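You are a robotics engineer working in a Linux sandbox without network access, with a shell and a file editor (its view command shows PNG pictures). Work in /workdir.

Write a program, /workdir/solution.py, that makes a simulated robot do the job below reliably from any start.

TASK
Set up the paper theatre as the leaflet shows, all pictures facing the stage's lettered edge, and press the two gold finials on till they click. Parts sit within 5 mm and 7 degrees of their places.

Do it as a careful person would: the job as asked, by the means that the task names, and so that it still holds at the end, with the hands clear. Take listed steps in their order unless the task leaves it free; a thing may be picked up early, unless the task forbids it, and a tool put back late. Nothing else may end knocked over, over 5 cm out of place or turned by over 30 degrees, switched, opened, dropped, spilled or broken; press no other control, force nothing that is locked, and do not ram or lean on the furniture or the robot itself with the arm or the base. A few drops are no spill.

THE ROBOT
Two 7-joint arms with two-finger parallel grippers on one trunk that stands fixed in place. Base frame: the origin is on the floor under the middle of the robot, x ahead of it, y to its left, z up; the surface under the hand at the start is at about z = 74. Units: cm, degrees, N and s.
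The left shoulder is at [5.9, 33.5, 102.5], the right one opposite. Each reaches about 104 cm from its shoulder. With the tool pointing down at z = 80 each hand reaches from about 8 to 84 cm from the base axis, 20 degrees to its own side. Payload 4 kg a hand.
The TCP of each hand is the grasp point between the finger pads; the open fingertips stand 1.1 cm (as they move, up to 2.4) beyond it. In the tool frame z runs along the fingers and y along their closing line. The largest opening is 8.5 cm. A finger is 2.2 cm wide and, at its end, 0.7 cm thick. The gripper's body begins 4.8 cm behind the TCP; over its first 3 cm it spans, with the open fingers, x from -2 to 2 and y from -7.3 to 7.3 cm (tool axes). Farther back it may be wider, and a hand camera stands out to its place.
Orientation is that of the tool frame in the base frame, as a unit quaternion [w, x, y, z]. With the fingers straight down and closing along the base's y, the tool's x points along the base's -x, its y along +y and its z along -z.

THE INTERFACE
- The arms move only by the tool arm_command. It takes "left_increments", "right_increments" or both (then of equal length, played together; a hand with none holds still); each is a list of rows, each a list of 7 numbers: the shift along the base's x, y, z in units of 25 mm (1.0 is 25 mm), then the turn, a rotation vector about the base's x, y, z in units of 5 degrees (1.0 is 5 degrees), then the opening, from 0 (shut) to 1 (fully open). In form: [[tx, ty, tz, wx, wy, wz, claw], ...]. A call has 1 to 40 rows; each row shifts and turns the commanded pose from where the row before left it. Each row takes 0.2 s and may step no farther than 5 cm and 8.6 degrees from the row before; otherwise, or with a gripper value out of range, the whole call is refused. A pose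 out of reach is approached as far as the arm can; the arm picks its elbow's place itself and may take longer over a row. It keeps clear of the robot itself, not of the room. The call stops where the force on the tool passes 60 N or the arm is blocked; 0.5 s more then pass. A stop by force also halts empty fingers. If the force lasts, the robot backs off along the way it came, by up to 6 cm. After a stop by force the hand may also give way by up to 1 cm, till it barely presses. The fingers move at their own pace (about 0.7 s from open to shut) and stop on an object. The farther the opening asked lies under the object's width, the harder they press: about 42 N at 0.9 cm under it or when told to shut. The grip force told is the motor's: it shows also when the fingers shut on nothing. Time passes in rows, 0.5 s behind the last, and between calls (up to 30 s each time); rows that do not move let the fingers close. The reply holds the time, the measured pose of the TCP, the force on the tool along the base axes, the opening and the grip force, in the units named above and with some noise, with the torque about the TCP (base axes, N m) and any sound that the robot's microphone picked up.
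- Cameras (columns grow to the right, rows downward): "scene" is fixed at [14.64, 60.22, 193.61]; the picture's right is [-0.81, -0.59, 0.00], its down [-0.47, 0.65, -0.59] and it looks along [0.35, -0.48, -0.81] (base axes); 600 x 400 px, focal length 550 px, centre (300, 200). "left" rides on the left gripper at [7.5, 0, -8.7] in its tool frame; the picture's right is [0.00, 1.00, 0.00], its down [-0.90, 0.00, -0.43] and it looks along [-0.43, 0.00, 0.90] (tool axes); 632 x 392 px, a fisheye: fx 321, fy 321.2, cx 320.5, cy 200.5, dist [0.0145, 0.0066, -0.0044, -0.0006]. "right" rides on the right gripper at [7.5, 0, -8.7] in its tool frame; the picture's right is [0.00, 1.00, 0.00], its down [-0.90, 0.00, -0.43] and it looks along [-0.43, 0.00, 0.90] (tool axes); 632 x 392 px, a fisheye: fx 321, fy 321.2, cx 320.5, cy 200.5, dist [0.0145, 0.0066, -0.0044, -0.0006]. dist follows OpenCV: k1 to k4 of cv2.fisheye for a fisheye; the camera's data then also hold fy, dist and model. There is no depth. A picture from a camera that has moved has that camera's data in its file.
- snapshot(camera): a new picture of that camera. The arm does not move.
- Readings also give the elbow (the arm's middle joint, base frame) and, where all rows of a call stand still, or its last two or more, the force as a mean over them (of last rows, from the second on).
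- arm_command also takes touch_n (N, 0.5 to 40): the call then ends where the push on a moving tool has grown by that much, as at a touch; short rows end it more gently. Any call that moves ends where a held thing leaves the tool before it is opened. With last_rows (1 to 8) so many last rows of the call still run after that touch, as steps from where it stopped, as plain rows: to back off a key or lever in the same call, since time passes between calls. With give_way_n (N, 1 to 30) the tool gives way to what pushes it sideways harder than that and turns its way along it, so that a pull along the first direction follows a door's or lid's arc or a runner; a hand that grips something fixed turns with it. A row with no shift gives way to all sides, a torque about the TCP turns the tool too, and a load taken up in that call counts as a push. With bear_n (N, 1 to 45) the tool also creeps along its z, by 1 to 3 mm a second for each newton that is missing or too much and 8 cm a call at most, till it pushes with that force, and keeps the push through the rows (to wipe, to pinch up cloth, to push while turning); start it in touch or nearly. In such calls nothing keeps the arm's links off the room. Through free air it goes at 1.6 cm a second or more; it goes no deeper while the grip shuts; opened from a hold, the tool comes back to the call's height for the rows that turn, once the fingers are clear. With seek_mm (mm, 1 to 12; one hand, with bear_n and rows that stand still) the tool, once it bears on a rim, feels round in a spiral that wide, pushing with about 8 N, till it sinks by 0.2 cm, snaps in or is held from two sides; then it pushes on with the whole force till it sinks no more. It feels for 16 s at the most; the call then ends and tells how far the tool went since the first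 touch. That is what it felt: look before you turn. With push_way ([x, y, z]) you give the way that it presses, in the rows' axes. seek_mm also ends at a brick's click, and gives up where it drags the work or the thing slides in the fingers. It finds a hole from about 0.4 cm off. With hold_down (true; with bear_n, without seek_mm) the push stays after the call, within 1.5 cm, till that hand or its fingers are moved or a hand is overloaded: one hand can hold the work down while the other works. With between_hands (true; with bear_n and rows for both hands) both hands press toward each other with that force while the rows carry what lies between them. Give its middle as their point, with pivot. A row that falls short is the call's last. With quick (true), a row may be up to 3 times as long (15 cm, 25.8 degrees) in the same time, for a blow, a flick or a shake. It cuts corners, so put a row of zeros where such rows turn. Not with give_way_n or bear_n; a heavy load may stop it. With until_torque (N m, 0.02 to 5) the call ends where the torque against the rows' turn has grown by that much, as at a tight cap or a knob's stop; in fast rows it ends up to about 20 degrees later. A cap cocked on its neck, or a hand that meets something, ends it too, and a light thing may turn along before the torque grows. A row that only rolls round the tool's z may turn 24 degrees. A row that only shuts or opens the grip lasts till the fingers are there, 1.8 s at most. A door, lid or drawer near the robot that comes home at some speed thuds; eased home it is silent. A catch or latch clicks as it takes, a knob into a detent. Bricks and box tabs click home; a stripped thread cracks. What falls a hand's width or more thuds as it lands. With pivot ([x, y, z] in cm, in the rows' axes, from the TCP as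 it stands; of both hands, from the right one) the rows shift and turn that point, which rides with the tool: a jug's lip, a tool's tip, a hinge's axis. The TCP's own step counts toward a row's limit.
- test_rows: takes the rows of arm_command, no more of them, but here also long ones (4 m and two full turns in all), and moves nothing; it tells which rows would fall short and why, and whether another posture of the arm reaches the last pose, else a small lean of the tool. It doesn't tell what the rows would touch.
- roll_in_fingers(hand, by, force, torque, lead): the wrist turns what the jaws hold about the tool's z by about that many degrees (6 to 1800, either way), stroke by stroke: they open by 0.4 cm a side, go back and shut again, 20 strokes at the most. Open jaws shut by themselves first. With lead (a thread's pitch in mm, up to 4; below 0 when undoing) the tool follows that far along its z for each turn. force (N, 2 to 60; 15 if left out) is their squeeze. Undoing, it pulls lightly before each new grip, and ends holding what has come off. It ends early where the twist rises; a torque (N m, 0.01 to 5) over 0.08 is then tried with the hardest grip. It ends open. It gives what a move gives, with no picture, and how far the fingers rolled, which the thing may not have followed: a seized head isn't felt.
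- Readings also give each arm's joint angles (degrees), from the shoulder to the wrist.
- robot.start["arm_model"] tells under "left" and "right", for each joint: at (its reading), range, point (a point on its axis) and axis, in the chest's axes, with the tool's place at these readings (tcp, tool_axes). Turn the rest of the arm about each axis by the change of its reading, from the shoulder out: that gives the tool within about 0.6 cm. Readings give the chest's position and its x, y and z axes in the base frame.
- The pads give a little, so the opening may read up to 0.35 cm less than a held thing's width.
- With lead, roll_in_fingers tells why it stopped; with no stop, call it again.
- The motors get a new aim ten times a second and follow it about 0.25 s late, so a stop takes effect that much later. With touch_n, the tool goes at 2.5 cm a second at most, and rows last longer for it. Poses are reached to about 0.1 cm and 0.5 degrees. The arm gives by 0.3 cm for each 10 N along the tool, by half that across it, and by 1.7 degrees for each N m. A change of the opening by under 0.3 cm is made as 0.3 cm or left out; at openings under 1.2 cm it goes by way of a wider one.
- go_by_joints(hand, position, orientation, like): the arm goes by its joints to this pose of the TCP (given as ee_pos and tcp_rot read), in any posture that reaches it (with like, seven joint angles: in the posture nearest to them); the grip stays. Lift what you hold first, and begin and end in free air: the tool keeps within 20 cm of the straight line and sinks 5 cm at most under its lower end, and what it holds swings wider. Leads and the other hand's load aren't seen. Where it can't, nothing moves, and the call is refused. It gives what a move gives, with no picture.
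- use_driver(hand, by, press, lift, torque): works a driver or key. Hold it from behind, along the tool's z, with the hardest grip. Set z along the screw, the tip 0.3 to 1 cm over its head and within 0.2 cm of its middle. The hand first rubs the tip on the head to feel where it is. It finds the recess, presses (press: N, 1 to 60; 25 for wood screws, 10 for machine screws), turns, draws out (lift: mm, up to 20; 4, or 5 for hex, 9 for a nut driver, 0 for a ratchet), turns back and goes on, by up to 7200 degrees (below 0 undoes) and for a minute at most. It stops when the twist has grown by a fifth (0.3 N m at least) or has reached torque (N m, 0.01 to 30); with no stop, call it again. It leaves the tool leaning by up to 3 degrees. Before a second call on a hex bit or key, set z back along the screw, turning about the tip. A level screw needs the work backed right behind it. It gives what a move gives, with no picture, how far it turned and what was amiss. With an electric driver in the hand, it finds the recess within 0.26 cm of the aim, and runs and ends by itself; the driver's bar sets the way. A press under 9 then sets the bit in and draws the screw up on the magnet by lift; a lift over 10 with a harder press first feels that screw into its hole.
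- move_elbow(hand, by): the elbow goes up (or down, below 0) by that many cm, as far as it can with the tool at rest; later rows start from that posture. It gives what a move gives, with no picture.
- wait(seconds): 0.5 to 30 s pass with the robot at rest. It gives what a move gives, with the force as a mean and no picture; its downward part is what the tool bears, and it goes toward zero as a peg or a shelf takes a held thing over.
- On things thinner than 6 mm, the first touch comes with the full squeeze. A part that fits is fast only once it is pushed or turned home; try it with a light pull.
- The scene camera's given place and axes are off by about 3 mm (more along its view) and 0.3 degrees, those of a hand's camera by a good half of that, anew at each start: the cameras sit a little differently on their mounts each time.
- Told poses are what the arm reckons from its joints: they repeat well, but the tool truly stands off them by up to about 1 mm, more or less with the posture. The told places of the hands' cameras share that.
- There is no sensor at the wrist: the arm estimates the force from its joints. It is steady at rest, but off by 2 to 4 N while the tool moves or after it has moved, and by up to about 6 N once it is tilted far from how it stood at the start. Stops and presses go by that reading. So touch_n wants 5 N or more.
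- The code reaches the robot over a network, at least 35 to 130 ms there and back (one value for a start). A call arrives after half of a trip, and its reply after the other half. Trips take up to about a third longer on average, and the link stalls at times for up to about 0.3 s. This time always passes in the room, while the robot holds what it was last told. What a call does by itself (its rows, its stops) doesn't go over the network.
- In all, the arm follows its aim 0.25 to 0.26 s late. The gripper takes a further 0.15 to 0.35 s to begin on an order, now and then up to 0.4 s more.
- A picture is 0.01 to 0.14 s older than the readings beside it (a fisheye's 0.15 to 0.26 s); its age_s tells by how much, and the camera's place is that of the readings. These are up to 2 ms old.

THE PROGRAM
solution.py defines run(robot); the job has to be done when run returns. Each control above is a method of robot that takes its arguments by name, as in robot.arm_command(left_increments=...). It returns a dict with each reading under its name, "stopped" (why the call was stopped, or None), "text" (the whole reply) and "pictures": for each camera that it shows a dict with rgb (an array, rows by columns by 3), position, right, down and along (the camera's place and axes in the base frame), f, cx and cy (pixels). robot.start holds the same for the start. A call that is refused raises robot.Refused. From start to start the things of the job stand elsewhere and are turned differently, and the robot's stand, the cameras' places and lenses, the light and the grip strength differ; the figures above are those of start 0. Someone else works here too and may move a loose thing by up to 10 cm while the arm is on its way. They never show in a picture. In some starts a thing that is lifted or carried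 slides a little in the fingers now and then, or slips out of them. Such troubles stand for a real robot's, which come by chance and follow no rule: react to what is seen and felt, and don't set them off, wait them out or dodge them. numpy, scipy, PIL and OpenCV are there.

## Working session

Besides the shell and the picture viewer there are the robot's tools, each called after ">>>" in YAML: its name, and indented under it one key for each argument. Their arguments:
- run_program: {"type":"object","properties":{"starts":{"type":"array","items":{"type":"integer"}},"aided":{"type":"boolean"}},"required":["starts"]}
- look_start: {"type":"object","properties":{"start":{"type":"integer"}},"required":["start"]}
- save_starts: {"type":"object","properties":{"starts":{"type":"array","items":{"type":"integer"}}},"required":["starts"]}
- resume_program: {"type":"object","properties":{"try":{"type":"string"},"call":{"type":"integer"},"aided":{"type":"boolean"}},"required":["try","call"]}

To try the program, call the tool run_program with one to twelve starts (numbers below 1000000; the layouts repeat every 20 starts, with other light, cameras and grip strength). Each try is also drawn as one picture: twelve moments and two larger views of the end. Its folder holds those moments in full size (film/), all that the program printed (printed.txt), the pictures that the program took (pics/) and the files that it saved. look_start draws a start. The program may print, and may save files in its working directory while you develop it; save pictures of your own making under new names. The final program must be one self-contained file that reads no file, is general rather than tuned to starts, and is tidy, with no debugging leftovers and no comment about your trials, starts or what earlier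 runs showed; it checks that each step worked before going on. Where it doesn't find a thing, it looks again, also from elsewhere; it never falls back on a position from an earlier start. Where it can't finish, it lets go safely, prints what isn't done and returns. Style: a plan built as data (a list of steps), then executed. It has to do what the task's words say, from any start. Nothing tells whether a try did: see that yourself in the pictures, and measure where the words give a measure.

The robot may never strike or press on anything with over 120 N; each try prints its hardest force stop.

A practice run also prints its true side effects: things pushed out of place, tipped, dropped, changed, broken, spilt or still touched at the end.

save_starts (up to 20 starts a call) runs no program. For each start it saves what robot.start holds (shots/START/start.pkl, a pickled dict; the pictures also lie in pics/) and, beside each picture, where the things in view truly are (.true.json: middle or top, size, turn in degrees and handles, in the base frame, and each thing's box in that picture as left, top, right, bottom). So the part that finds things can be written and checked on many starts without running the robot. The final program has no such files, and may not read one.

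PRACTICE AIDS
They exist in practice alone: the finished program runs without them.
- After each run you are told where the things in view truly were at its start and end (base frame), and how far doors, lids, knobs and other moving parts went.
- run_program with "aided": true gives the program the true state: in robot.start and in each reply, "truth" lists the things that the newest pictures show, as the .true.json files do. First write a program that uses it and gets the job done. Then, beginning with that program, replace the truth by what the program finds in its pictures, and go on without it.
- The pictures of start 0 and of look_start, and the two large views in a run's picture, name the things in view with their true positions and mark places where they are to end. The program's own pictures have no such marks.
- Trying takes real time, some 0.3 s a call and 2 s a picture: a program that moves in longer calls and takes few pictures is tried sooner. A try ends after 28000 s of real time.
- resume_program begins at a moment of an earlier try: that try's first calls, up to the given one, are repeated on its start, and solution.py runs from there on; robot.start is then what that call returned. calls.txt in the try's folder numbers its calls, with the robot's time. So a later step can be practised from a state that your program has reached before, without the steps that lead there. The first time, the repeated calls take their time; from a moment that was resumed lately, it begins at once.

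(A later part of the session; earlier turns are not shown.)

```bash
cd /workdir && sed -n 303,330p src/e_motion.py && sed -n 1,60p src/f_looking.py && cat src/z_debug.py mkres.py tmp/x4.py
```

```text
    def raise_elbow(self, arm):
        """The elbow drifts aside over many moves; this brings it back up, away from wall and mast."""
        if arm.chain.sag(arm.joints) - arm.chain.headroom(arm.joints) > 5 and self.route(arm, RESTS[arm.hand]):
            self.rest(arm)
        rise = arm.chain.headroom(arm.joints)
        if rise > 2:
            arm.read(self.robot.move_elbow(hand=arm.hand, by=float(rise)))

    def back_off(self, arm):
        """Draws the hand straight up till it and its load are above the kit."""
        rise = KIT_TOP - arm.bulk().outline()[:, 2].min()
        if rise > 1 and self.obstacles(arm).clearance(arm.tool, arm.opening, arm.load_points()) < 2:
            self.drive(arm, [arm.chain.drawn_in(raised(arm.tool, height), LEAST_SPARE)
                             for height in np.linspace(0, min(rise, 12), 9)[1:]], touch_n=20)

    def rest(self, arm):
        """Takes the hand out of the other's way."""
        if gap(arm.tool, RESTS[arm.hand])[0] > 2:
            self.go(arm, RESTS[arm.hand])


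# ---------------------------------------------------------------- looking

# From where a thing is best seen: the direction from it to the eye, and how far off.
Sight = namedtuple("Sight", "bearing elevation distance")
WORK_AREA = (36, 92, -56, 60)
ADRIFT = (1, 1, 1, 10, 10, 10)  # the leeway of a part that nothing guides
SURVEYS = ({"left": (52, 17, 104, 0, 5, 0), "right": (52, -19, 104, 0, 5, 0)},
           {"left": (46, 36, 106, -15, 10, 0), "right": (48, -6, 106, 0, 10, 0)},
           {"left": (48, 6, 106, 0, 10, 0), "right": (46, -36, 106, 15, 10, 0)})


def front_of(pose):
    """The bearing toward which a part's picture faces."""
    return yaw_of(pose) - 90


def toward_arm(arm, pose):
    """The bearing from a pose to the arm's shoulder."""
    x, y, _ = arm.chain.shoulder - pose[:3, 3]
    return np.degrees(np.arctan2(y, x))


def outlooks(rig, arm, thing, pose, sight, near):
    """Tool poses from which the hand's camera would see a thing well: the best, and likest to near, first."""
    screens = rig.scene.screens(thing) + rig.other(arm).bulk(thing)
    own, near, target = Gripper.at(arm.opening).boxes, aim_of(near), apply(pose, thing.focus)

    @cache
    def seen_from(swerve, rise, farther):
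        way = turn(2, sight.bearing + swerve) @ turn(1, -min(sight.elevation + rise, 88))
        eye = target + (sight.distance + farther) * way[:3, 0]
        points = apply(pose, thing.edges(apply(inverse(pose), eye)).points)
        some = points[::len(points) // 40 + 1]
        return eye, some[~screens.hide(eye, some)], len(points) / max(len(some), 1), len(points)

    def cost(option):
        swerve, rise, farther, spin, tilt = option
        return abs(swerve) / 300 + abs(rise) / 200 + farther / 80 + abs(spin) / 600 + abs(tilt - 0.5 * near[4]) / 500

    waiting, whole = [], max(seen_from(0, 0, 0)[3], 1)
    options = product((0, -20, 20, -40, 40), (0, 12, -12, 24), (0, 5, 11),
                      (0, -30, 30, -60, 60, -90, 90, -135, 135, 180), (0, 20, -20, 40, -40))
    for index, option in enumerate(sorted(options, key=cost)):
        while waiting and waiting[0][0] <= cost(option):
            yield heappop(waiting)[2]
        eye, points, weight, _ = seen_from(*option[:3])
        tool = tool_pose((0, 0, 0, near[3] + option[3], option[4], 0))
        tool[:3, 3] = eye - (tool @ arm.camera)[:3, 3]
        if len(points) and arm.chain.spare(tool) > 1.5 and arm.chain.ease(tool) > 8:
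            camera = Camera(arm.lens, tool @ arm.camera, own.moved(tool))
            share = min(1.0, weight * (camera.sees(points) & camera.frames(camera.project(points), 25)).sum() / whole)
            if share > 0.3:
                heappush(waiting, (cost(option) + 0.7 * (1 - share), index, tool))
    while waiting:
        yield heappop(waiting)[2]


def look_at(rig, arm, thing, sight, near=None, pose=None):


# ================================================================ DEBUG LAYER
import pickle, time, traceback, base64, zlib
np.set_printoptions(precision=2, suppress=True, linewidth=200)
DBG = dict(call=0, t=0.0, snap=0, truth={}, rig=None, step=0)
_logf = open("log.txt", "w")


def log(*a, show=False):
    s = f"[{DBG['call']:3d} {DBG['t']:5.0f}] " + " ".join(str(x) for x in a)
    _logf.write(s + "\n"); _logf.flush()
    if show: print(s)


def state_of(rig):
    sc = rig.scene
    things = [sc.leaflet, *sc.slabs, *sc.parts.values()]
    return dict(wall=sc.wall, step=DBG['step'], call=DBG['call'],
                things={t.name: (t.base and t.base.name, t.local) for t in things},
                arms={h: dict(tool=a.tool, joints=a.joints, opening=a.opening, asked=a.asked, sent=a.sent, mount=a.mount, camera=a.camera,
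                              load=a.load and a.load.name, carried=a.carried) for h, a in rig.arms.items()})


def restore(rig, st, readings=True):
    sc = rig.scene
    things = {t.name: t for t in [sc.leaflet, *sc.slabs, *sc.parts.values()]}
    sc.wall = st['wall']
    for n, (b, l) in st['things'].items():
        things[n].base, things[n].local = things.get(b), l
    for h, d in st['arms'].items():
        for k, v in d.items():
            if readings or k not in ('tool', 'joints', 'opening'):
                setattr(rig.arms[h], k, things.get(v) if k == 'load' else v)


class Spy:
    def __init__(self, robot):
        self.r, self.Refused, self.start = robot, robot.Refused, RESUME['first'] if RESUME else robot.start
        DBG['first'] = {k: v for k, v in self.start.items()}
        pickle.dump(DBG['first'], open("first.pkl", "wb"))

    def __getattr__(self, name):
        def call(**kw):
            pred = None
            if name == 'arm_command' and not any('increments' not in k for k in kw):
                a = DBG['rig'].arms['left' if 'left_increments' in kw else 'right']
                q, P = a.joints, a.tool.copy()
                for r in np.array(kw[a.hand + '_increments']):
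                    N = nudge([0, 0, 0, *r[3:6] * 5]) @ P; N[:3, 3] = P[:3, 3] + r[:3] * 2.5; P = N
                    q, pl = a.chain.follow(q, P)
                    if q is None: break
                pred = None if q is None else pl[3]
                q0 = a.joints
            rep = getattr(self.r, name)(**kw)
            if pred is not None and not rep['stopped'] and len(kw[a.hand + '_increments']) > 3:
                DBG.setdefault('moves', []).append((DBG['call'] + 1, a.hand, q0, a.tool, kw[a.hand + '_increments'], rep[a.hand + '_joint angles'], rep[a.hand + '_elbow'], pred, rep['time'] - DBG['t']))
                pickle.dump(DBG['moves'], open('moves.pkl', 'wb'))
            DBG['call'] += 1
            DBG['t'] = rep.get('time', DBG['t'])
            for t in rep.get('truth', []) if isinstance(rep.get('truth'), list) else (rep.get('truth') or {}).get('things', []):
                DBG['truth'].setdefault(t['name'], {})[DBG['call']] = DBG['truth'].get(t['name'], {}).get(DBG['call'], []) + [t]
            if name == 'snapshot':
                DBG['snap'] += 1
                pic = rep['pictures'][kw['camera']]
                pickle.dump(dict(picture=pic, camera=kw['camera'], state=state_of(DBG['rig']), truth=rep.get('truth')), open(f"s{DBG['call']:04d}.pkl", "wb"))
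                log('snapshot', kw['camera'])
            else:
                h = kw.get('hand') or ('left' if 'left_increments' in kw else 'right')
                opts = {k: v for k, v in kw.items() if 'increments' not in k}
                extra = {k: v for k, v in rep.items() if not k.startswith(('left', 'right', 'chest')) and k not in ('time', 'stopped', 'text', 'pictures', 'truth') and not k.startswith(('stopped in', 'stops so', 'hardest'))}
                log(name[:4], h[0], len(kw.get(h + '_increments', [])), opts or '', aim_of(pose_of(rep[h + '_ee_pos'], rep[h + '_tcp_rot'])),
                    'F', np.array(rep[h + '_wrist_force']).round(1), 'op', rep[h + '_opening'], rep[h + '_grasp_force'], 'E', np.round(rep[h + '_elbow']), '' if pred is None or rep['stopped'] or norm(pred - rep[h + '_elbow']) < 1.5 else f"OFF {norm(pred - rep[h + '_elbow']):.1f}", extra or '',
                    ('STOP ' + rep['stopped'][:90]) if rep['stopped'] else '')
            return rep
        return call


def true_of(name):
    key = [k for k in DBG['truth'] if name.split()[-1 if 'post' in name or 'finial' in name else 0] in k]
    if not key: return None
    c = max(DBG['truth'][key[0]])
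    return [(c, t['centre'], t['yaw'], t['tilt']) for t in DBG['truth'][key[0]][c]]


def overlay(tag, view, edges):
    im = cv2.resize(np.ascontiguousarray(view.lens['rgb'][:, :, ::-1]), None, fx=2, fy=2, interpolation=cv2.INTER_CUBIC)
    if len(edges.points):
        for u in view.project(edges.only(view.sees(edges.points)).points):
            cv2.circle(im, (int(2 * u[0] + 1), int(2 * u[1] + 1)), 1, (255, 255, 0), -1)
    cv2.imwrite(f"o{DBG['call']:04d}_{tag}.jpg", im)


_fit_pose = fit_pose
def fit_pose(edges_of, pose, views, leeway, spans=(0.5, 0.25, 0.1), screens=None):
    fit = _fit_pose(edges_of, pose, views, leeway, spans, screens)
    import sys
    who = sys._getframe(1).f_code.co_name
    if who not in ('<genexpr>', 'find_slabs', 'find_room', '<listcomp>', 'calibrate'):
        d = inverse(pose) @ fit.pose
        name = getattr(getattr(edges_of, '__self__', None), 'name', 'slab')
        log('fit', who, name, f"share {fit.share:.2f} n {fit.count}", 'moved', d[:3, 3], rotvec(d), 'at', fit.pose[:3, 3], round(yaw_of(fit.pose), 1),
            '' if name == 'slab' else true_of(name) or '')
        overlay(name.replace(' ', '_'), views[-1], edges_of(apply(inverse(fit.pose), views[-1].eye)).moved(fit.pose))
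    return fit


_fit_mount = fit_mount
def fit_mount(*a):
    mount, fit = _fit_mount(*a)
    log('mount', mount, f"share {fit.share:.2f} n {fit.count}", fit.pose[:3, 3], round(yaw_of(fit.pose), 2), true_of('stage') or '')
    return mount, fit


_Trouble_init = Trouble.__init__
def _tinit(self, *a):
    Exception.__init__(self, *a)
    log('TROUBLE', *a)
Trouble.__init__ = _tinit

_Rig_init = Rig.__init__
def _rinit(self, robot):
    _Rig_init(self, robot)
    DBG['rig'] = self
    if RESUME is not None:
        restore(self, RESUME)
Rig.__init__ = _rinit
RESUME = None


def traced(index, action):
    def step(rig, *arguments):
        DBG['step'] = index
        pickle.dump(state_of(rig), open(f"step{index:02d}_c{DBG['call']:04d}.pkl", "wb"))
        log('STEP', index, action.__name__, *arguments, f'cpu {time.process_time():.0f}')
        return action(rig, *arguments)
    step.__name__, step.__doc__ = action.__name__, action.__doc__
    return step


_run = run
def run(robot):
    first = 0 if RESUME is None else RESUME['step']
    if RESUME is not None:
        DBG['call'] = RESUME['call']
    PLAN[:] = [(traced(i, step[0]), *step[1:]) for i, step in enumerate(PLAN) if i >= first]
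    try:
        _run(Spy(robot))
    except Exception:
        log(traceback.format_exc(), show=True)
    log('END', f'cpu {time.process_time():.0f}', show=True)
"""mkres.py run call [step] : writes tmp/res.py, the program's state at that call"""
import sys,pickle,base64,glob,zlib,numpy as np
run,c=sys.argv[1:3]
f=glob.glob(f'/workdir/runs/{run}/step*_c{int(c):04d}.pkl')
st=pickle.load(open(f[0],'rb')) if f else pickle.load(open(f'/workdir/runs/{run}/s{int(c):04d}.pkl','rb'))['state']
if len(sys.argv)>3: st['step']=int(sys.argv[3])
first=pickle.load(open(f'/workdir/runs/{run}/first.pkl','rb')); first.pop('truth',None)
for p in first['pictures'].values(): p['rgb']=np.zeros_like(p['rgb'])
st['first']=first
open('/workdir/tmp/res.py','w').write(f"\nRESUME = pickle.loads(zlib.decompress(base64.b64decode({base64.b64encode(zlib.compress(pickle.dumps(st,2)))!r})))\n")
print('step',st['step'],'call',st['call'])

RS = np.random.RandomState(int(time.time() * 1000) % 100000)
def drop(rig, hand, name):
    arm, part = rig.arms[hand], rig.scene.parts[name]
    rig.rest(rig.other(arm))
    if part.base is None: return
    take(rig, arm, part)
    way = next(r for r in (rig.route(arm, part.waiting(p)) for p in puts_for(rig, arm)) if r)[0]
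    cut = RS.randint(max(2, len(way) // 6), max(3, len(way) - 4))
    moves = [[*(b[:3, 3] - a[:3, 3]), *rotvec(b @ inverse(a))] for a, b in zip([arm.sent, *way], way[:cut + 3])]
    rows = []
    for k, m in enumerate(np.array(moves)):
        n = int(np.ceil(max(norm(m[:3]) / 4.9, norm(m[3:]) / 8.5, 1)))
        rows += [[*(m / n / (2.5, 2.5, 2.5, 5, 5, 5)).tolist(), 0.0 if k < cut - 2 else (part.thickness + 0.5) / 8.5]] * n
    for f in range(0, len(rows), 40):
        rep = rig.robot.arm_command(**{hand + '_increments': rows[f:f + 40]})
    arm.read(rep); arm.sent = arm.tool; arm.asked = part.thickness + 0.5; arm.load = None
    patch = Patch(*apply(arm.tool @ arm.carried, part.focus)[:2])
    rig.back_off(arm)
    rig.set_opening(arm, 8.5)
    first = DBG['call']
    views = list(islice(views_of(rig, arm, patch, (0, -110, 110, -55, 55, 180), 60, 27), 3))
    log('DROP', name, '|', first, DBG['call'], '|', *patch.pose[:2, 3].round(1), '|', true_of(name))

keep = set(RS.choice(9, 3, replace=False))
PLAN[:] = PLAN[:3] + [(set_part if k in keep else drop, h, n) for k, (_, h, n) in enumerate(PLAN[3:14]) if n != 'backdrop' or k in keep] + [(drop, 'right', 'arch')]
_co = carry_out
def carry_out(rig, action, arguments):
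    try: action(rig, *arguments)
    except (Trouble, StopIteration):
        for arm in rig.arms.values():
            arm.load = None
            with suppress(Trouble): rig.back_off(arm); rig.set_opening(arm, 3)
    return True
```

```bash
cd /workdir && sed -n 1,463p src/d_parts.py | cut -c1-200 | awk 'NR<=20 || NR>=95'
```

```text
# ---------------------------------------------------------------- the kit

TABLE_Z = 74.0
TAB = 1.2                       # how deep a tab or a post's foot sits in a board
STAGE_SIZE, BOARD_SIZE = (29.0, 20.5, 3.0), (26.0, 30.0, 1.6)
POST_RADIUS, PEG_RADIUS, POST_SHOULDER, POST_HEIGHT, POST_DEPTH = 0.7, 0.4, 16.8, 19.0, 2.2
POST_X, POST_Y = 12.5, -7.85    # the post holes in the stage, along its lettered edge
BAR = (13.8, 1.0, 1.0)          # half length, half width and thickness of the arch's bar
BAND = (15.57, 16.0)            # the gold band round a post
TIP_RADIUS, CHAMFER = 0.225, 0.25
BALL_RADIUS, BALL_HEIGHT = 1.09, 1.5
COLLAR_RADIUS, NECK_RADIUS, COLLAR_HEIGHT, SOCKET_RADIUS = 0.85, 0.75, 0.7, 0.42

CREAM, WHITE, GRASS, LEAF = (205, 195, 170), (200, 198, 188), (95, 135, 55), (65, 120, 60)
RED, BROWN, YELLOW, PINK = (175, 58, 46), (115, 75, 45), (205, 170, 35), (200, 85, 140)
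PURPLE, FIR, SKY, SAND = (100, 50, 125), (45, 100, 80), (110, 145, 170), (205, 178, 125)
BRIGHTER, DARKER = (1, 0, 0), (-1, 0, 0)
FROM_RED, TO_RED, FROM_GOLD = (0.3, -1, -0.35), (-0.3, 1, -0.3), (0, -0.35, -1)
    PLACES[post] = shift(side * POST_X, POST_Y, -POST_DEPTH)
    PLACES[finial] = raised(PLACES[post], POST_SHOULDER + BAR[2] + BALL_HEIGHT)


def tab_half(name):
    return 8.0 if name == "backdrop" else 1.5


def slab_edges(size, to_table, eye):
    """The rim of a slab's top: against its own darker side where that shows, else against the table."""
    sides = []
    for outward in np.array([(1, 0, 0), (0, 1, 0), (-1, 0, 0), (0, -1, 0)], float):
        middle, along = outward * size / 2, np.cross(UP, outward) * size / 2
        shown = (eye - middle) @ outward / norm(eye - middle) * size[2] > 0.12
        sides.append(Edges.line(middle - along, middle + along, outward,
                                DARKER if shown else to_table, 1.0 if shown else 0.4, spacing=0.7))
    return Edges.joined(sides)


def slot_edges(x, y, half):
    return Edges.joined([Edges.line((x - half + 0.2, y + 0.19 * s, -0.08), (x + half - 0.2, y + 0.19 * s, -0.08),
                                    (0, s, 0), BRIGHTER, spacing=0.7 if half > 2 else 0.35) for s in (-1, 1)]
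                        + [Edges.of([(x + half * s, y, -0.08)] * 2, (0, 1, 0), (s, 0, 0), BRIGHTER) for s in (-1, 1)])


STAGE_HOLLOWS = Edges.joined([slot_edges(x, y, tab_half(name) + 0.05) for name, (x, y) in SLOTS.items()]
                             + [Edges.ring((s * POST_X, POST_Y, -0.08), 0.75, BRIGHTER) for s in (-1, 1)])
WOOD_TO_TABLE, GREY_TO_TABLE = (-0.3, -0.45, -0.5), (-0.2, -0.25, 0.0)


def cylinder_edges(radius, z0, z1, eye, step, trust=1.0, spacing=0.3, taper=0.0):
    """The two sides of an upright cylinder, thinner by taper at its top, as the eye sees them."""
    toward = unit(eye * (1, 1, 0))
    back = np.clip((radius - taper * (eye[2] - z0) / (z1 - z0)) / max(norm(eye[:2]), 1e-3), -0.9, 0.9)
    sides = [back * toward + s * np.sqrt(1 - back ** 2) * np.cross(UP, toward) for s in (-1, 1)]
    return Edges.joined([Edges.line(radius * side + z0 * UP, (radius - taper) * side + z1 * UP, side, step, trust, spacing)
                         for side in sides])


def arc_edges(z, radius, toward, outward, step, trust=1.0):
    """The part of a ring round the z axis that lies toward a point."""
    ring = Edges.ring(z * UP, radius, step, trust, 24)
    return ring._replace(outward=0 * ring.outward + outward).only(ring.outward @ unit(toward * (1, 1, 0)) > 0.45)


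def ball_edges(middle, radius, eye, step, trust=1.0, count=28):
    """The outline of a ball as the eye sees it."""
    toward = unit(eye - middle)
    back = radius / norm(eye - middle)
    first = unit(np.cross(toward, (0.6, 0.8, 0.01)))
    angle = np.arange(count)[:, None] * 2 * np.pi / count
    around = np.cos(angle) * first + np.sin(angle) * np.cross(toward, first)
    outward = back * toward + np.sqrt(1 - back ** 2) * around
    return Edges.of(middle + radius * outward, np.cross(toward, around), around, step, trust)


class Thing:
    """Something on the table: its look (edges), its bulk (boxes, points) and where it was last seen (pose)."""

    def __init__(self, name, boxes, points):
        self.name, self.boxes, self.points = name, boxes, points
        self.base, self.local = None, None

    @property
    def pose(self):
        if self.base is None:
            return self.local
        return None if self.base.pose is None else self.base.pose @ self.local

    def put(self, pose, base=None):
        """Notes where it is; with a base it rides along when that is seen to have moved."""
        self.base, self.local = base, pose if base is None else inverse(base.pose) @ pose


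class Leaflet(Thing):
    """An A3 sheet that leans back; its frame lies in the middle of its foot."""

    def __init__(self):
        lean = turn(0, -32)
        super().__init__("leaflet", Boxes.spanning((-21.5, 21.5, -0.5, 12, 0, 30.5)).moved(lean), np.zeros((0, 3)))
        corners = np.array([(-21, 0, 0), (21, 0, 0), (21, 0, 29.7), (-21, 0, 29.7)])
        self.rim = Edges.joined([Edges.line(start, end, np.cross((0, 1, 0), end - start), DARKER, spacing=1.0)
                                 for start, end in zip(corners, np.roll(corners, -1, 0))]).moved(lean)

    def edges(self, eye):
        return self.rim


class Patch(Thing):
    """A piece of the table to be looked over."""

    def __init__(self, x, y, radius=10.0):
        super().__init__("table", Boxes(), np.zeros((0, 3)))
        self.focus, self.radius = np.zeros(3), radius
        self.put(shift(x, y, TABLE_Z + 3.2))

    def edges(self, eye):
        return Edges.joined([Edges.ring(self.focus, share * self.radius, BRIGHTER) for share in (0.4, 0.9)])


class Slab(Thing):
    """The stage or a board; its frame lies in the middle of its top."""

    def __init__(self, name, size, to_table, hollows=None, extras=Boxes()):
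        x, y, z = size
        boxes = Boxes.spanning((-x / 2, x / 2, -y / 2, y / 2, -z, 0)) + extras
        super().__init__(name, boxes, boxes.outline(1.5))
        self.size, self.to_table, self.hollows = np.array(size), to_table, hollows
        self.top, self.focus = TABLE_Z + z, np.zeros(3)

    def edges(self, eye):
        rim = slab_edges(self.size, self.to_table, eye)
        return rim if self.hollows is None else Edges.joined([rim, self.hollows])


def grip_at(x, z, beyond, flip, tilt, thickness):
    """The tool's pose in a part's frame with the fingertips so far beyond the point (x, z)."""
    return tool_pose((x, 0, z, flip, tilt, 0)) @ shift(z=beyond - fingertip(thickness))


class Part(Thing):
    """A thing to be set in the stage.

    It offers grips (tool poses in its frame, with their merit) and variants (turns of it that change nothing
    or next to nothing, with their cost). Its leeway is how far it may stand off its place; depth is how far
    it goes into that place, and slack how much of that may be missing when it is let go. Its falls are the
    ways it may come to rest when dropped (tipped over, turned in its plane), the likeliest first.
    """

    slack, pecks, lost_at = 0.25, ((0.2, 0), (-0.2, 0), (0, 0.2), (0, -0.2)), None

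    def lose(self, pose):
        """Notes that it has gone from this pose."""
        self.put(None)
        self.lost_at = apply(pose, self.focus)[:2]

    def all_edges(self, eye):
        return self.edges(eye)

    def waiting(self, put):
        """Where the tool waits, to look, before it goes to this pose."""
        return raised(put, self.depth + 1)

    def in_fingers(self, view, pose):
        """Its pose, corrected by as much as the camera of the hand that holds it can see."""
        return pose


class CutOut(Part):
    """A flat picture with a tab; its frame lies in the middle of the tab's lower edge."""

    thickness, depth, leeway, scale = 0.3, TAB, (0.2, 0.1, 0.03, 2.0, 0.3, 0.3), 50
    falls = [(-90, 0), (90, 0), *product((-72, 72), range(0, 360, 90)), *product((0,), range(0, 360, 24)),
             *product((-46, 46, -22, 22), range(0, 360, 45))]

    def __init__(self, name, extras=Boxes()):
        self.layers, self.extras, (x, z) = PICTURES[name], extras, HANDLES[name]
        if name in SLOTS:
            self.layers = [(CREAM, panel(-tab_half(name) + 0.1, tab_half(name) - 0.1, 0.1, 1.3))] + self.layers
        self.paint = np.full((18 * self.scale, 24 * self.scale), -1, np.int32)
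        for index, (_, shape) in enumerate(self.layers):
            cv2.fillPoly(self.paint, [self._cells(shape)], index)
        filled = cv2.dilate((self.paint >= 0).astype(np.uint8), cv2.getStructuringElement(cv2.MORPH_ELLIPSE, (13, 13)))
        self.rim = cv2.findContours(filled, cv2.RETR_EXTERNAL, cv2.CHAIN_APPROX_NONE)[0][0][::4, 0] / self.scale - (12, 1)
        inner = np.argwhere(filled[::self.scale, ::self.scale])[:, ::-1] - (12, 1)
        flat = np.concatenate([self.rim[::5], inner])
        low, high = flat.min(0), flat.max(0)
        super().__init__(name, Boxes.spanning((low[0], high[0], -0.15, 0.15, low[1], high[1])) + extras,
                         np.concatenate([np.insert(flat, 1, 0, 1), extras.outline(0.7)]))
        self.face = Edges.joined([self._layer_edges(index) for index in range(len(self.layers))])
        self.focus = np.array([0, 0, 0.6 * high[1]])
        self.variants = [(shift(z=TAB) @ turn(0, np.clip(lean, -2, 2)) @ shift(z=z - TAB)
                          @ turn(0, lean - np.clip(lean, -2, 2)) @ shift(z=-z), abs(lean))
                         for lean in (0, -2, 2, -3.5, 3.5, -5, 5, -7, 7)]
        grips = [(grip_at(x, z, beyond, flip, tilt, self.thickness), tilt)
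                 for beyond, flip, tilt in product((1.7, 1.1, 0.5, -0.1, -0.7), (0, 180), range(-40, 41, 10))]
        self.grips = [(grip, min(self._covered(grip), 6) / 2 - abs(tilt) / 25) for grip, tilt in grips
                      if self._covered(grip) > 2.3 and self._clears(grip)]

    def _cells(self, flat):
        return np.round((np.asarray(flat) + (12, 1)) * self.scale).astype(np.int32)

    def layer_at(self, flat):
        cells = np.clip(self._cells(flat), 0, np.array(self.paint.shape[::-1]) - 1)
        return self.paint[cells[..., 1], cells[..., 0]]

    def _covered(self, grip):
        """How many square cm of the picture a pad covers."""
        x, z = np.meshgrid(np.arange(-1, 1.1, 0.2), fingertip(self.thickness) - np.arange(0.1, 3.7, 0.2))
        return 0.04 * (self.layer_at(apply(grip, np.stack([x, 0 * x, z], -1))[..., ::2]) >= 0).sum()

    def _clears(self, grip):
        gripper = Gripper.at(self.thickness)
        return min(gripper.body.distance(apply(inverse(grip), self.points)),
                   self.extras.distance(apply(grip, gripper.points))) > 0.35

    def rescues(self):
        """Grips that get it up from the table: (grip, merit, the width across its edges or 0 for one on its faces)."""
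        for z, flip, tilt in product((1.6, 3.0, HANDLES[self.name][1]), (0, 180), range(0, 360, 15)):
            grip = grip_at(0, z, 0.8, flip, tilt, self.thickness)
            if self._covered(grip) > 1.5 and self._clears(grip):
                yield grip, 2, 0
        outline = np.concatenate([np.insert(self.rim, 1, 0, 1), self.extras.outline(0.1)])
        for angle in range(-75, 91, 15):
            across, _, along = apply(turn(1, -angle), outline).T
            for middle in np.arange(along.min(), along.max(), 0.4):
                aside = np.abs(along - middle)
                ends = [np.where(aside < 1.35, side * across - 0.15 * aside, -99).argmax() for side in (-1, 1)]
                width, spot = np.ptp(across[ends]), turn(1, angle) @ shift(across[ends].mean(), 0, middle)
                merit = -aside[ends].max() - abs(angle) / 60 - norm(spot[:3, 3] - self.focus) / 8
                for side, flip, tilt in product((-90, 90), (-90, 90), (0, -14, 14)):
                    if 1 < width < 7.2 and aside[ends].max() < 0.6:
                        yield spot @ turn(0, side) @ grip_at(0, 0, -0.3, flip, tilt, width), merit - abs(tilt) / 12, width

    def _layer_edges(self, index):
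        """The edges of one coloured shape where it lies on top and stands out against what is beside it."""
        shape = self.layers[index][1]
        closed = np.concatenate([shape, shape[:1]])
        run = np.concatenate([[0], np.cumsum(norm(np.diff(closed, axis=0)))])
        spots = np.arange(0.13, run[-1], 0.6 if run[-1] > 20 else 0.28)
        flat = np.stack([np.interp(spots, run, closed[:, i]) for i in (0, 1)], 1)
        along = unit(np.diff(closed, axis=0))[np.searchsorted(run, spots) - 1]
        outward = along[:, ::-1] * (1, -1)
        colours = tones([colour for colour, _ in self.layers] + [CREAM])
        step = colours[self.layer_at(flat + 0.1 * outward)] - colours[index]
        keep = (self.layer_at(flat - 0.06 * outward) == index) & (norm(step) > 0.35)
        return Edges.of(np.insert(flat, 1, -0.15, 1), np.insert(along, 1, 0, 1), np.insert(outward, 1, 0, 1),
                        step, 0.8).only(keep)

    def edges(self, eye):
        """The picture's edges, if the eye is far enough in front of it."""
        return self.face.only(unit(eye - self.face.points)[:, 1] < -0.22)

    def all_edges(self, eye):
        """Those, and the outline of its plain back."""
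        along = unit(np.insert(np.roll(self.rim, -1, 0) - np.roll(self.rim, 1, 0), 1, 0, 1))[::3]
        back = Edges.of(np.insert(self.rim[::3], 1, 0.15, 1), along, np.cross(along, (0, 1, 0)))
        return Edges.joined([self.edges(eye), back.only(unit(eye - back.points)[:, 1] > 0.22)])


class Arch(CutOut):
    """A bar with two holes under a flat crest; its frame lies in the middle of the bar's underside."""

    depth, leeway, pecks = POST_HEIGHT - POST_SHOULDER, (0.6, 0.6, 0.03, 1.0, 0.1, 2.0), ()

    def __init__(self):
        x, y, z = BAR
        super().__init__("arch", Boxes.spanning((-x, x, -y, y, 0, z)))
        self.focus, self.variants = np.array([0, 0, z]), [(np.eye(4), 0)]

    def edges(self, eye):
        """The crest's picture, the holes and the bar's outline."""
        x, y, z = BAR
        sets = [super().edges(eye)]
        if unit(eye)[2] > 0.3:
            sets += [Edges.ring((s * POST_X, 0, z), 0.46, (1, 0.3, 0), count=12) for s in (-1, 1)]
        for outward in np.array([(1, 0, 0), (0, 1, 0), (-1, 0, 0), (0, -1, 0)], float):
            middle, along = outward * BAR, np.cross(UP, outward) * BAR
            near = (eye - middle) @ outward > 0
            level = 0 if near == (eye[2] > z / 2) else z
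            side = Edges.line(middle - along + level * UP, middle + along + level * UP, outward + (2 * level - z) * UP,
                              FROM_RED, 0.4, 0.6 if outward[1] else 0.25)
            behind_crest = outward[1] and level and not near
            sets.append(side.only(np.abs(side.points[:, 0]) > (11 if behind_crest else -1)))
        return Edges.joined(sets)


class Post(Part):
    """A red rod with a thin peg on top; its frame lies in the middle of its foot."""

    thickness, depth, leeway, slack = 2 * POST_RADIUS, POST_DEPTH, (0.1, 0.1, 0.03, 2.0, 2.0, 0), 0.6
    variants = [(turn(2, spin), 0) for spin in range(0, 360, 20)]
    falls = [(tip, 0) for tip in (90, 82, 98, 70, 110, 55, 38, 20, 0)]

    def __init__(self, name):
        rings = [Edges.ring(z * UP, POST_RADIUS if z < POST_SHOULDER else PEG_RADIUS, BRIGHTER, count=6).points
                 for z in np.linspace(0, POST_HEIGHT, 22)]
        super().__init__(name, Boxes.spanning((-0.7, 0.7, -0.7, 0.7, 0, POST_SHOULDER),
                                              (-0.4, 0.4, -0.4, 0.4, POST_SHOULDER, POST_HEIGHT)), np.concatenate(rings))
        self.focus = np.array([0, 0, 12.0])
        self.grips = [(grip_at(0, POST_SHOULDER - 1.9, 1.8, 0, tilt, self.thickness), 3 - abs(tilt) / 25)
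                      for tilt in (0, -15, 15, 30)]

    def rescues(self):
        """Grips across it that leave its top free: (grip, merit, width)."""
        for z, spin, tilt in product((4, 7, 10), range(0, 360, 15), (-110, -90, -70, -50, 50, 70, 90, 110)):
            yield turn(2, spin) @ grip_at(0, z, 0.2, 0, tilt, self.thickness), -abs(z - 8) / 4, self.thickness

    @staticmethod
    def band(eye):
        return Edges.joined([arc_edges(z, POST_RADIUS, eye, s * UP, TO_RED, 0.5) for z, s in zip(BAND, (-1, 1))])

    def edges(self, eye):
        return Edges.joined([cylinder_edges(POST_RADIUS, 0.3, BAND[0] - 0.2, eye, FROM_RED, 0.5, 0.4), self.band(eye)])

    def all_edges(self, eye):
        """Those, and its two ends."""
        return Edges.joined([self.edges(eye), arc_edges(0, POST_RADIUS, eye, -UP, FROM_RED, 0.5),
                             arc_edges(POST_SHOULDER, POST_RADIUS, eye, UP, FROM_RED, 0.5),
                             cylinder_edges(PEG_RADIUS, POST_SHOULDER + 0.4, POST_HEIGHT - CHAMFER, eye, (0, 0, 0))])

    def in_fingers(self, view, pose):
        slides = [pose @ shift(z=z) for z in np.arange(-3, 2, 0.04)]
        scores = match_poses(self.band, slides, [view])
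        return slides[scores.argmax()] if scores.max() > 0.5 else pose


class Finial(Part):
    """A gold ball on a collar; its frame lies in the ball's middle, with the socket toward -z."""

    thickness, depth, slack, focus = 2 * BALL_RADIUS, POST_HEIGHT - POST_SHOULDER - BAR[2], 0.65, np.zeros(3)
    leeway, pecks = (0.4, 0.4, 0.03, 0, 0, 0), ((0.28, 0), (-0.28, 0), (0, 0.25), (0, -0.25), (0.55, 0), (-0.55, 0))
    variants = [(turn(2, spin), 0) for spin in range(0, 360, 15)]

    def __init__(self, name):
        self.grips = [(grip_at(0, 0, 0.75, 0, tilt, self.thickness), 3 - abs(tilt + 20) / 20) for tilt in range(-40, 1, 10)]
        rings = [Edges.ring(z * UP, np.sqrt(BALL_RADIUS ** 2 - z ** 2), BRIGHTER, count=10).points
                 for z in (-0.55, 0, 0.55, 0.9, 1.09)]
        rings.append(Edges.ring(-BALL_HEIGHT * UP, COLLAR_RADIUS, BRIGHTER, count=10).points)
        super().__init__(name, Boxes.spanning((-0.8, 0.8, -0.8, 0.8, -BALL_HEIGHT, 0.8)), np.concatenate(rings))

    def waiting(self, put):
        """So far behind the peg that the ball doesn't hide it."""
        ahead = put[:3, :3] @ (0.81, 0, 0.59)
        return shift(*-(2.6 + 3.1 * ahead[2]) / max(norm(ahead[:2]) ** 2, 0.25) * ahead[:2]) @ super().waiting(put)

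    def in_fingers(self, view, pose):
        """The ball is seen to slide across the line of sight only."""
        x, y, z = apply(inverse(pose), view.eye)
        sight = turn(2, np.degrees(np.arctan2(y, x))) @ turn(1, np.degrees(np.arctan2(np.hypot(x, y), z)))
        fit = fit_pose(self.ball, pose @ sight, [view], self.leeway)
        return fit.pose @ inverse(sight) if fit.share > 0.4 else pose

    def peg(self, eye):
        """The outline of its peg against the arch's bar, as seen from above."""
        tip = self.depth - BALL_HEIGHT
        steep = eye[2] - tip > norm(eye[:2]) * CHAMFER / (PEG_RADIUS - TIP_RADIUS)
        near = Edges.ring(-BALL_HEIGHT * UP, PEG_RADIUS, TO_RED, 0.2, 24)
        far = Edges.ring((tip - CHAMFER * steep) * UP, PEG_RADIUS if steep else TIP_RADIUS, TO_RED, 0.2, 24)
        edges = Edges.joined([near.only(near.outward @ eye > 0), far.only(far.outward @ eye <= 0),
                              cylinder_edges(PEG_RADIUS, -BALL_HEIGHT, tip - CHAMFER, eye, TO_RED, 0.2, 0.15)])
        rays = edges.points - eye
        behind = eye + rays * (-BALL_HEIGHT - eye[2]) / rays[:, 2:]
        return edges._replace(step=edges.step * (np.abs(behind[:, :2]) < (1.2, 0.9)).all(1, keepdims=True))

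    @staticmethod
    def ball(eye):
        return ball_edges(np.zeros(3), BALL_RADIUS, eye, FROM_GOLD, 0.0)

    @staticmethod
    def _behind_collar(eye, points):
        rays = unit(points - eye)
        rise = np.where(np.abs(rays[:, 2:]) < 1e-6, 1e-6, rays[:, 2:])
        levels = np.linspace(-BALL_HEIGHT - 0.03, COLLAR_HEIGHT - BALL_HEIGHT, 8)
        return np.any([norm((eye + rays * (z - eye[2]) / rise)[:, :2]) < COLLAR_RADIUS for z in levels], 0)

    def edges(self, eye):
        """The outline of ball and collar against what lies behind them, and the socket's mouth."""
        ball = self.ball(eye)
        ball = ball.only(~self._behind_collar(eye, ball.points) & (ball.points[:, 2] > -0.7))
        mouth = -BALL_HEIGHT * UP
        rim = Edges.ring(mouth, COLLAR_RADIUS, FROM_GOLD, 0.0, 28)
        rim = rim.only((((eye - rim.points) * rim.outward).sum(1) > 0) != (eye[2] < mouth[2]))
        collar = Edges.joined([rim._replace(outward=rim.outward - UP),
                               cylinder_edges(COLLAR_RADIUS, mouth[2], mouth[2] + COLLAR_HEIGHT, eye, FROM_GOLD, 0.0, 0.12,
                                              COLLAR_RADIUS - NECK_RADIUS)])
        collar = collar.only(norm(np.cross(unit(collar.points - eye), eye)) > BALL_RADIUS + 0.06)
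        socket = Edges.ring(mouth + 0.06 * UP, SOCKET_RADIUS, BRIGHTER, count=12)
        return Edges.joined([ball, collar, socket.only(np.full(12, unit(eye - mouth)[2] < -0.5))])
```

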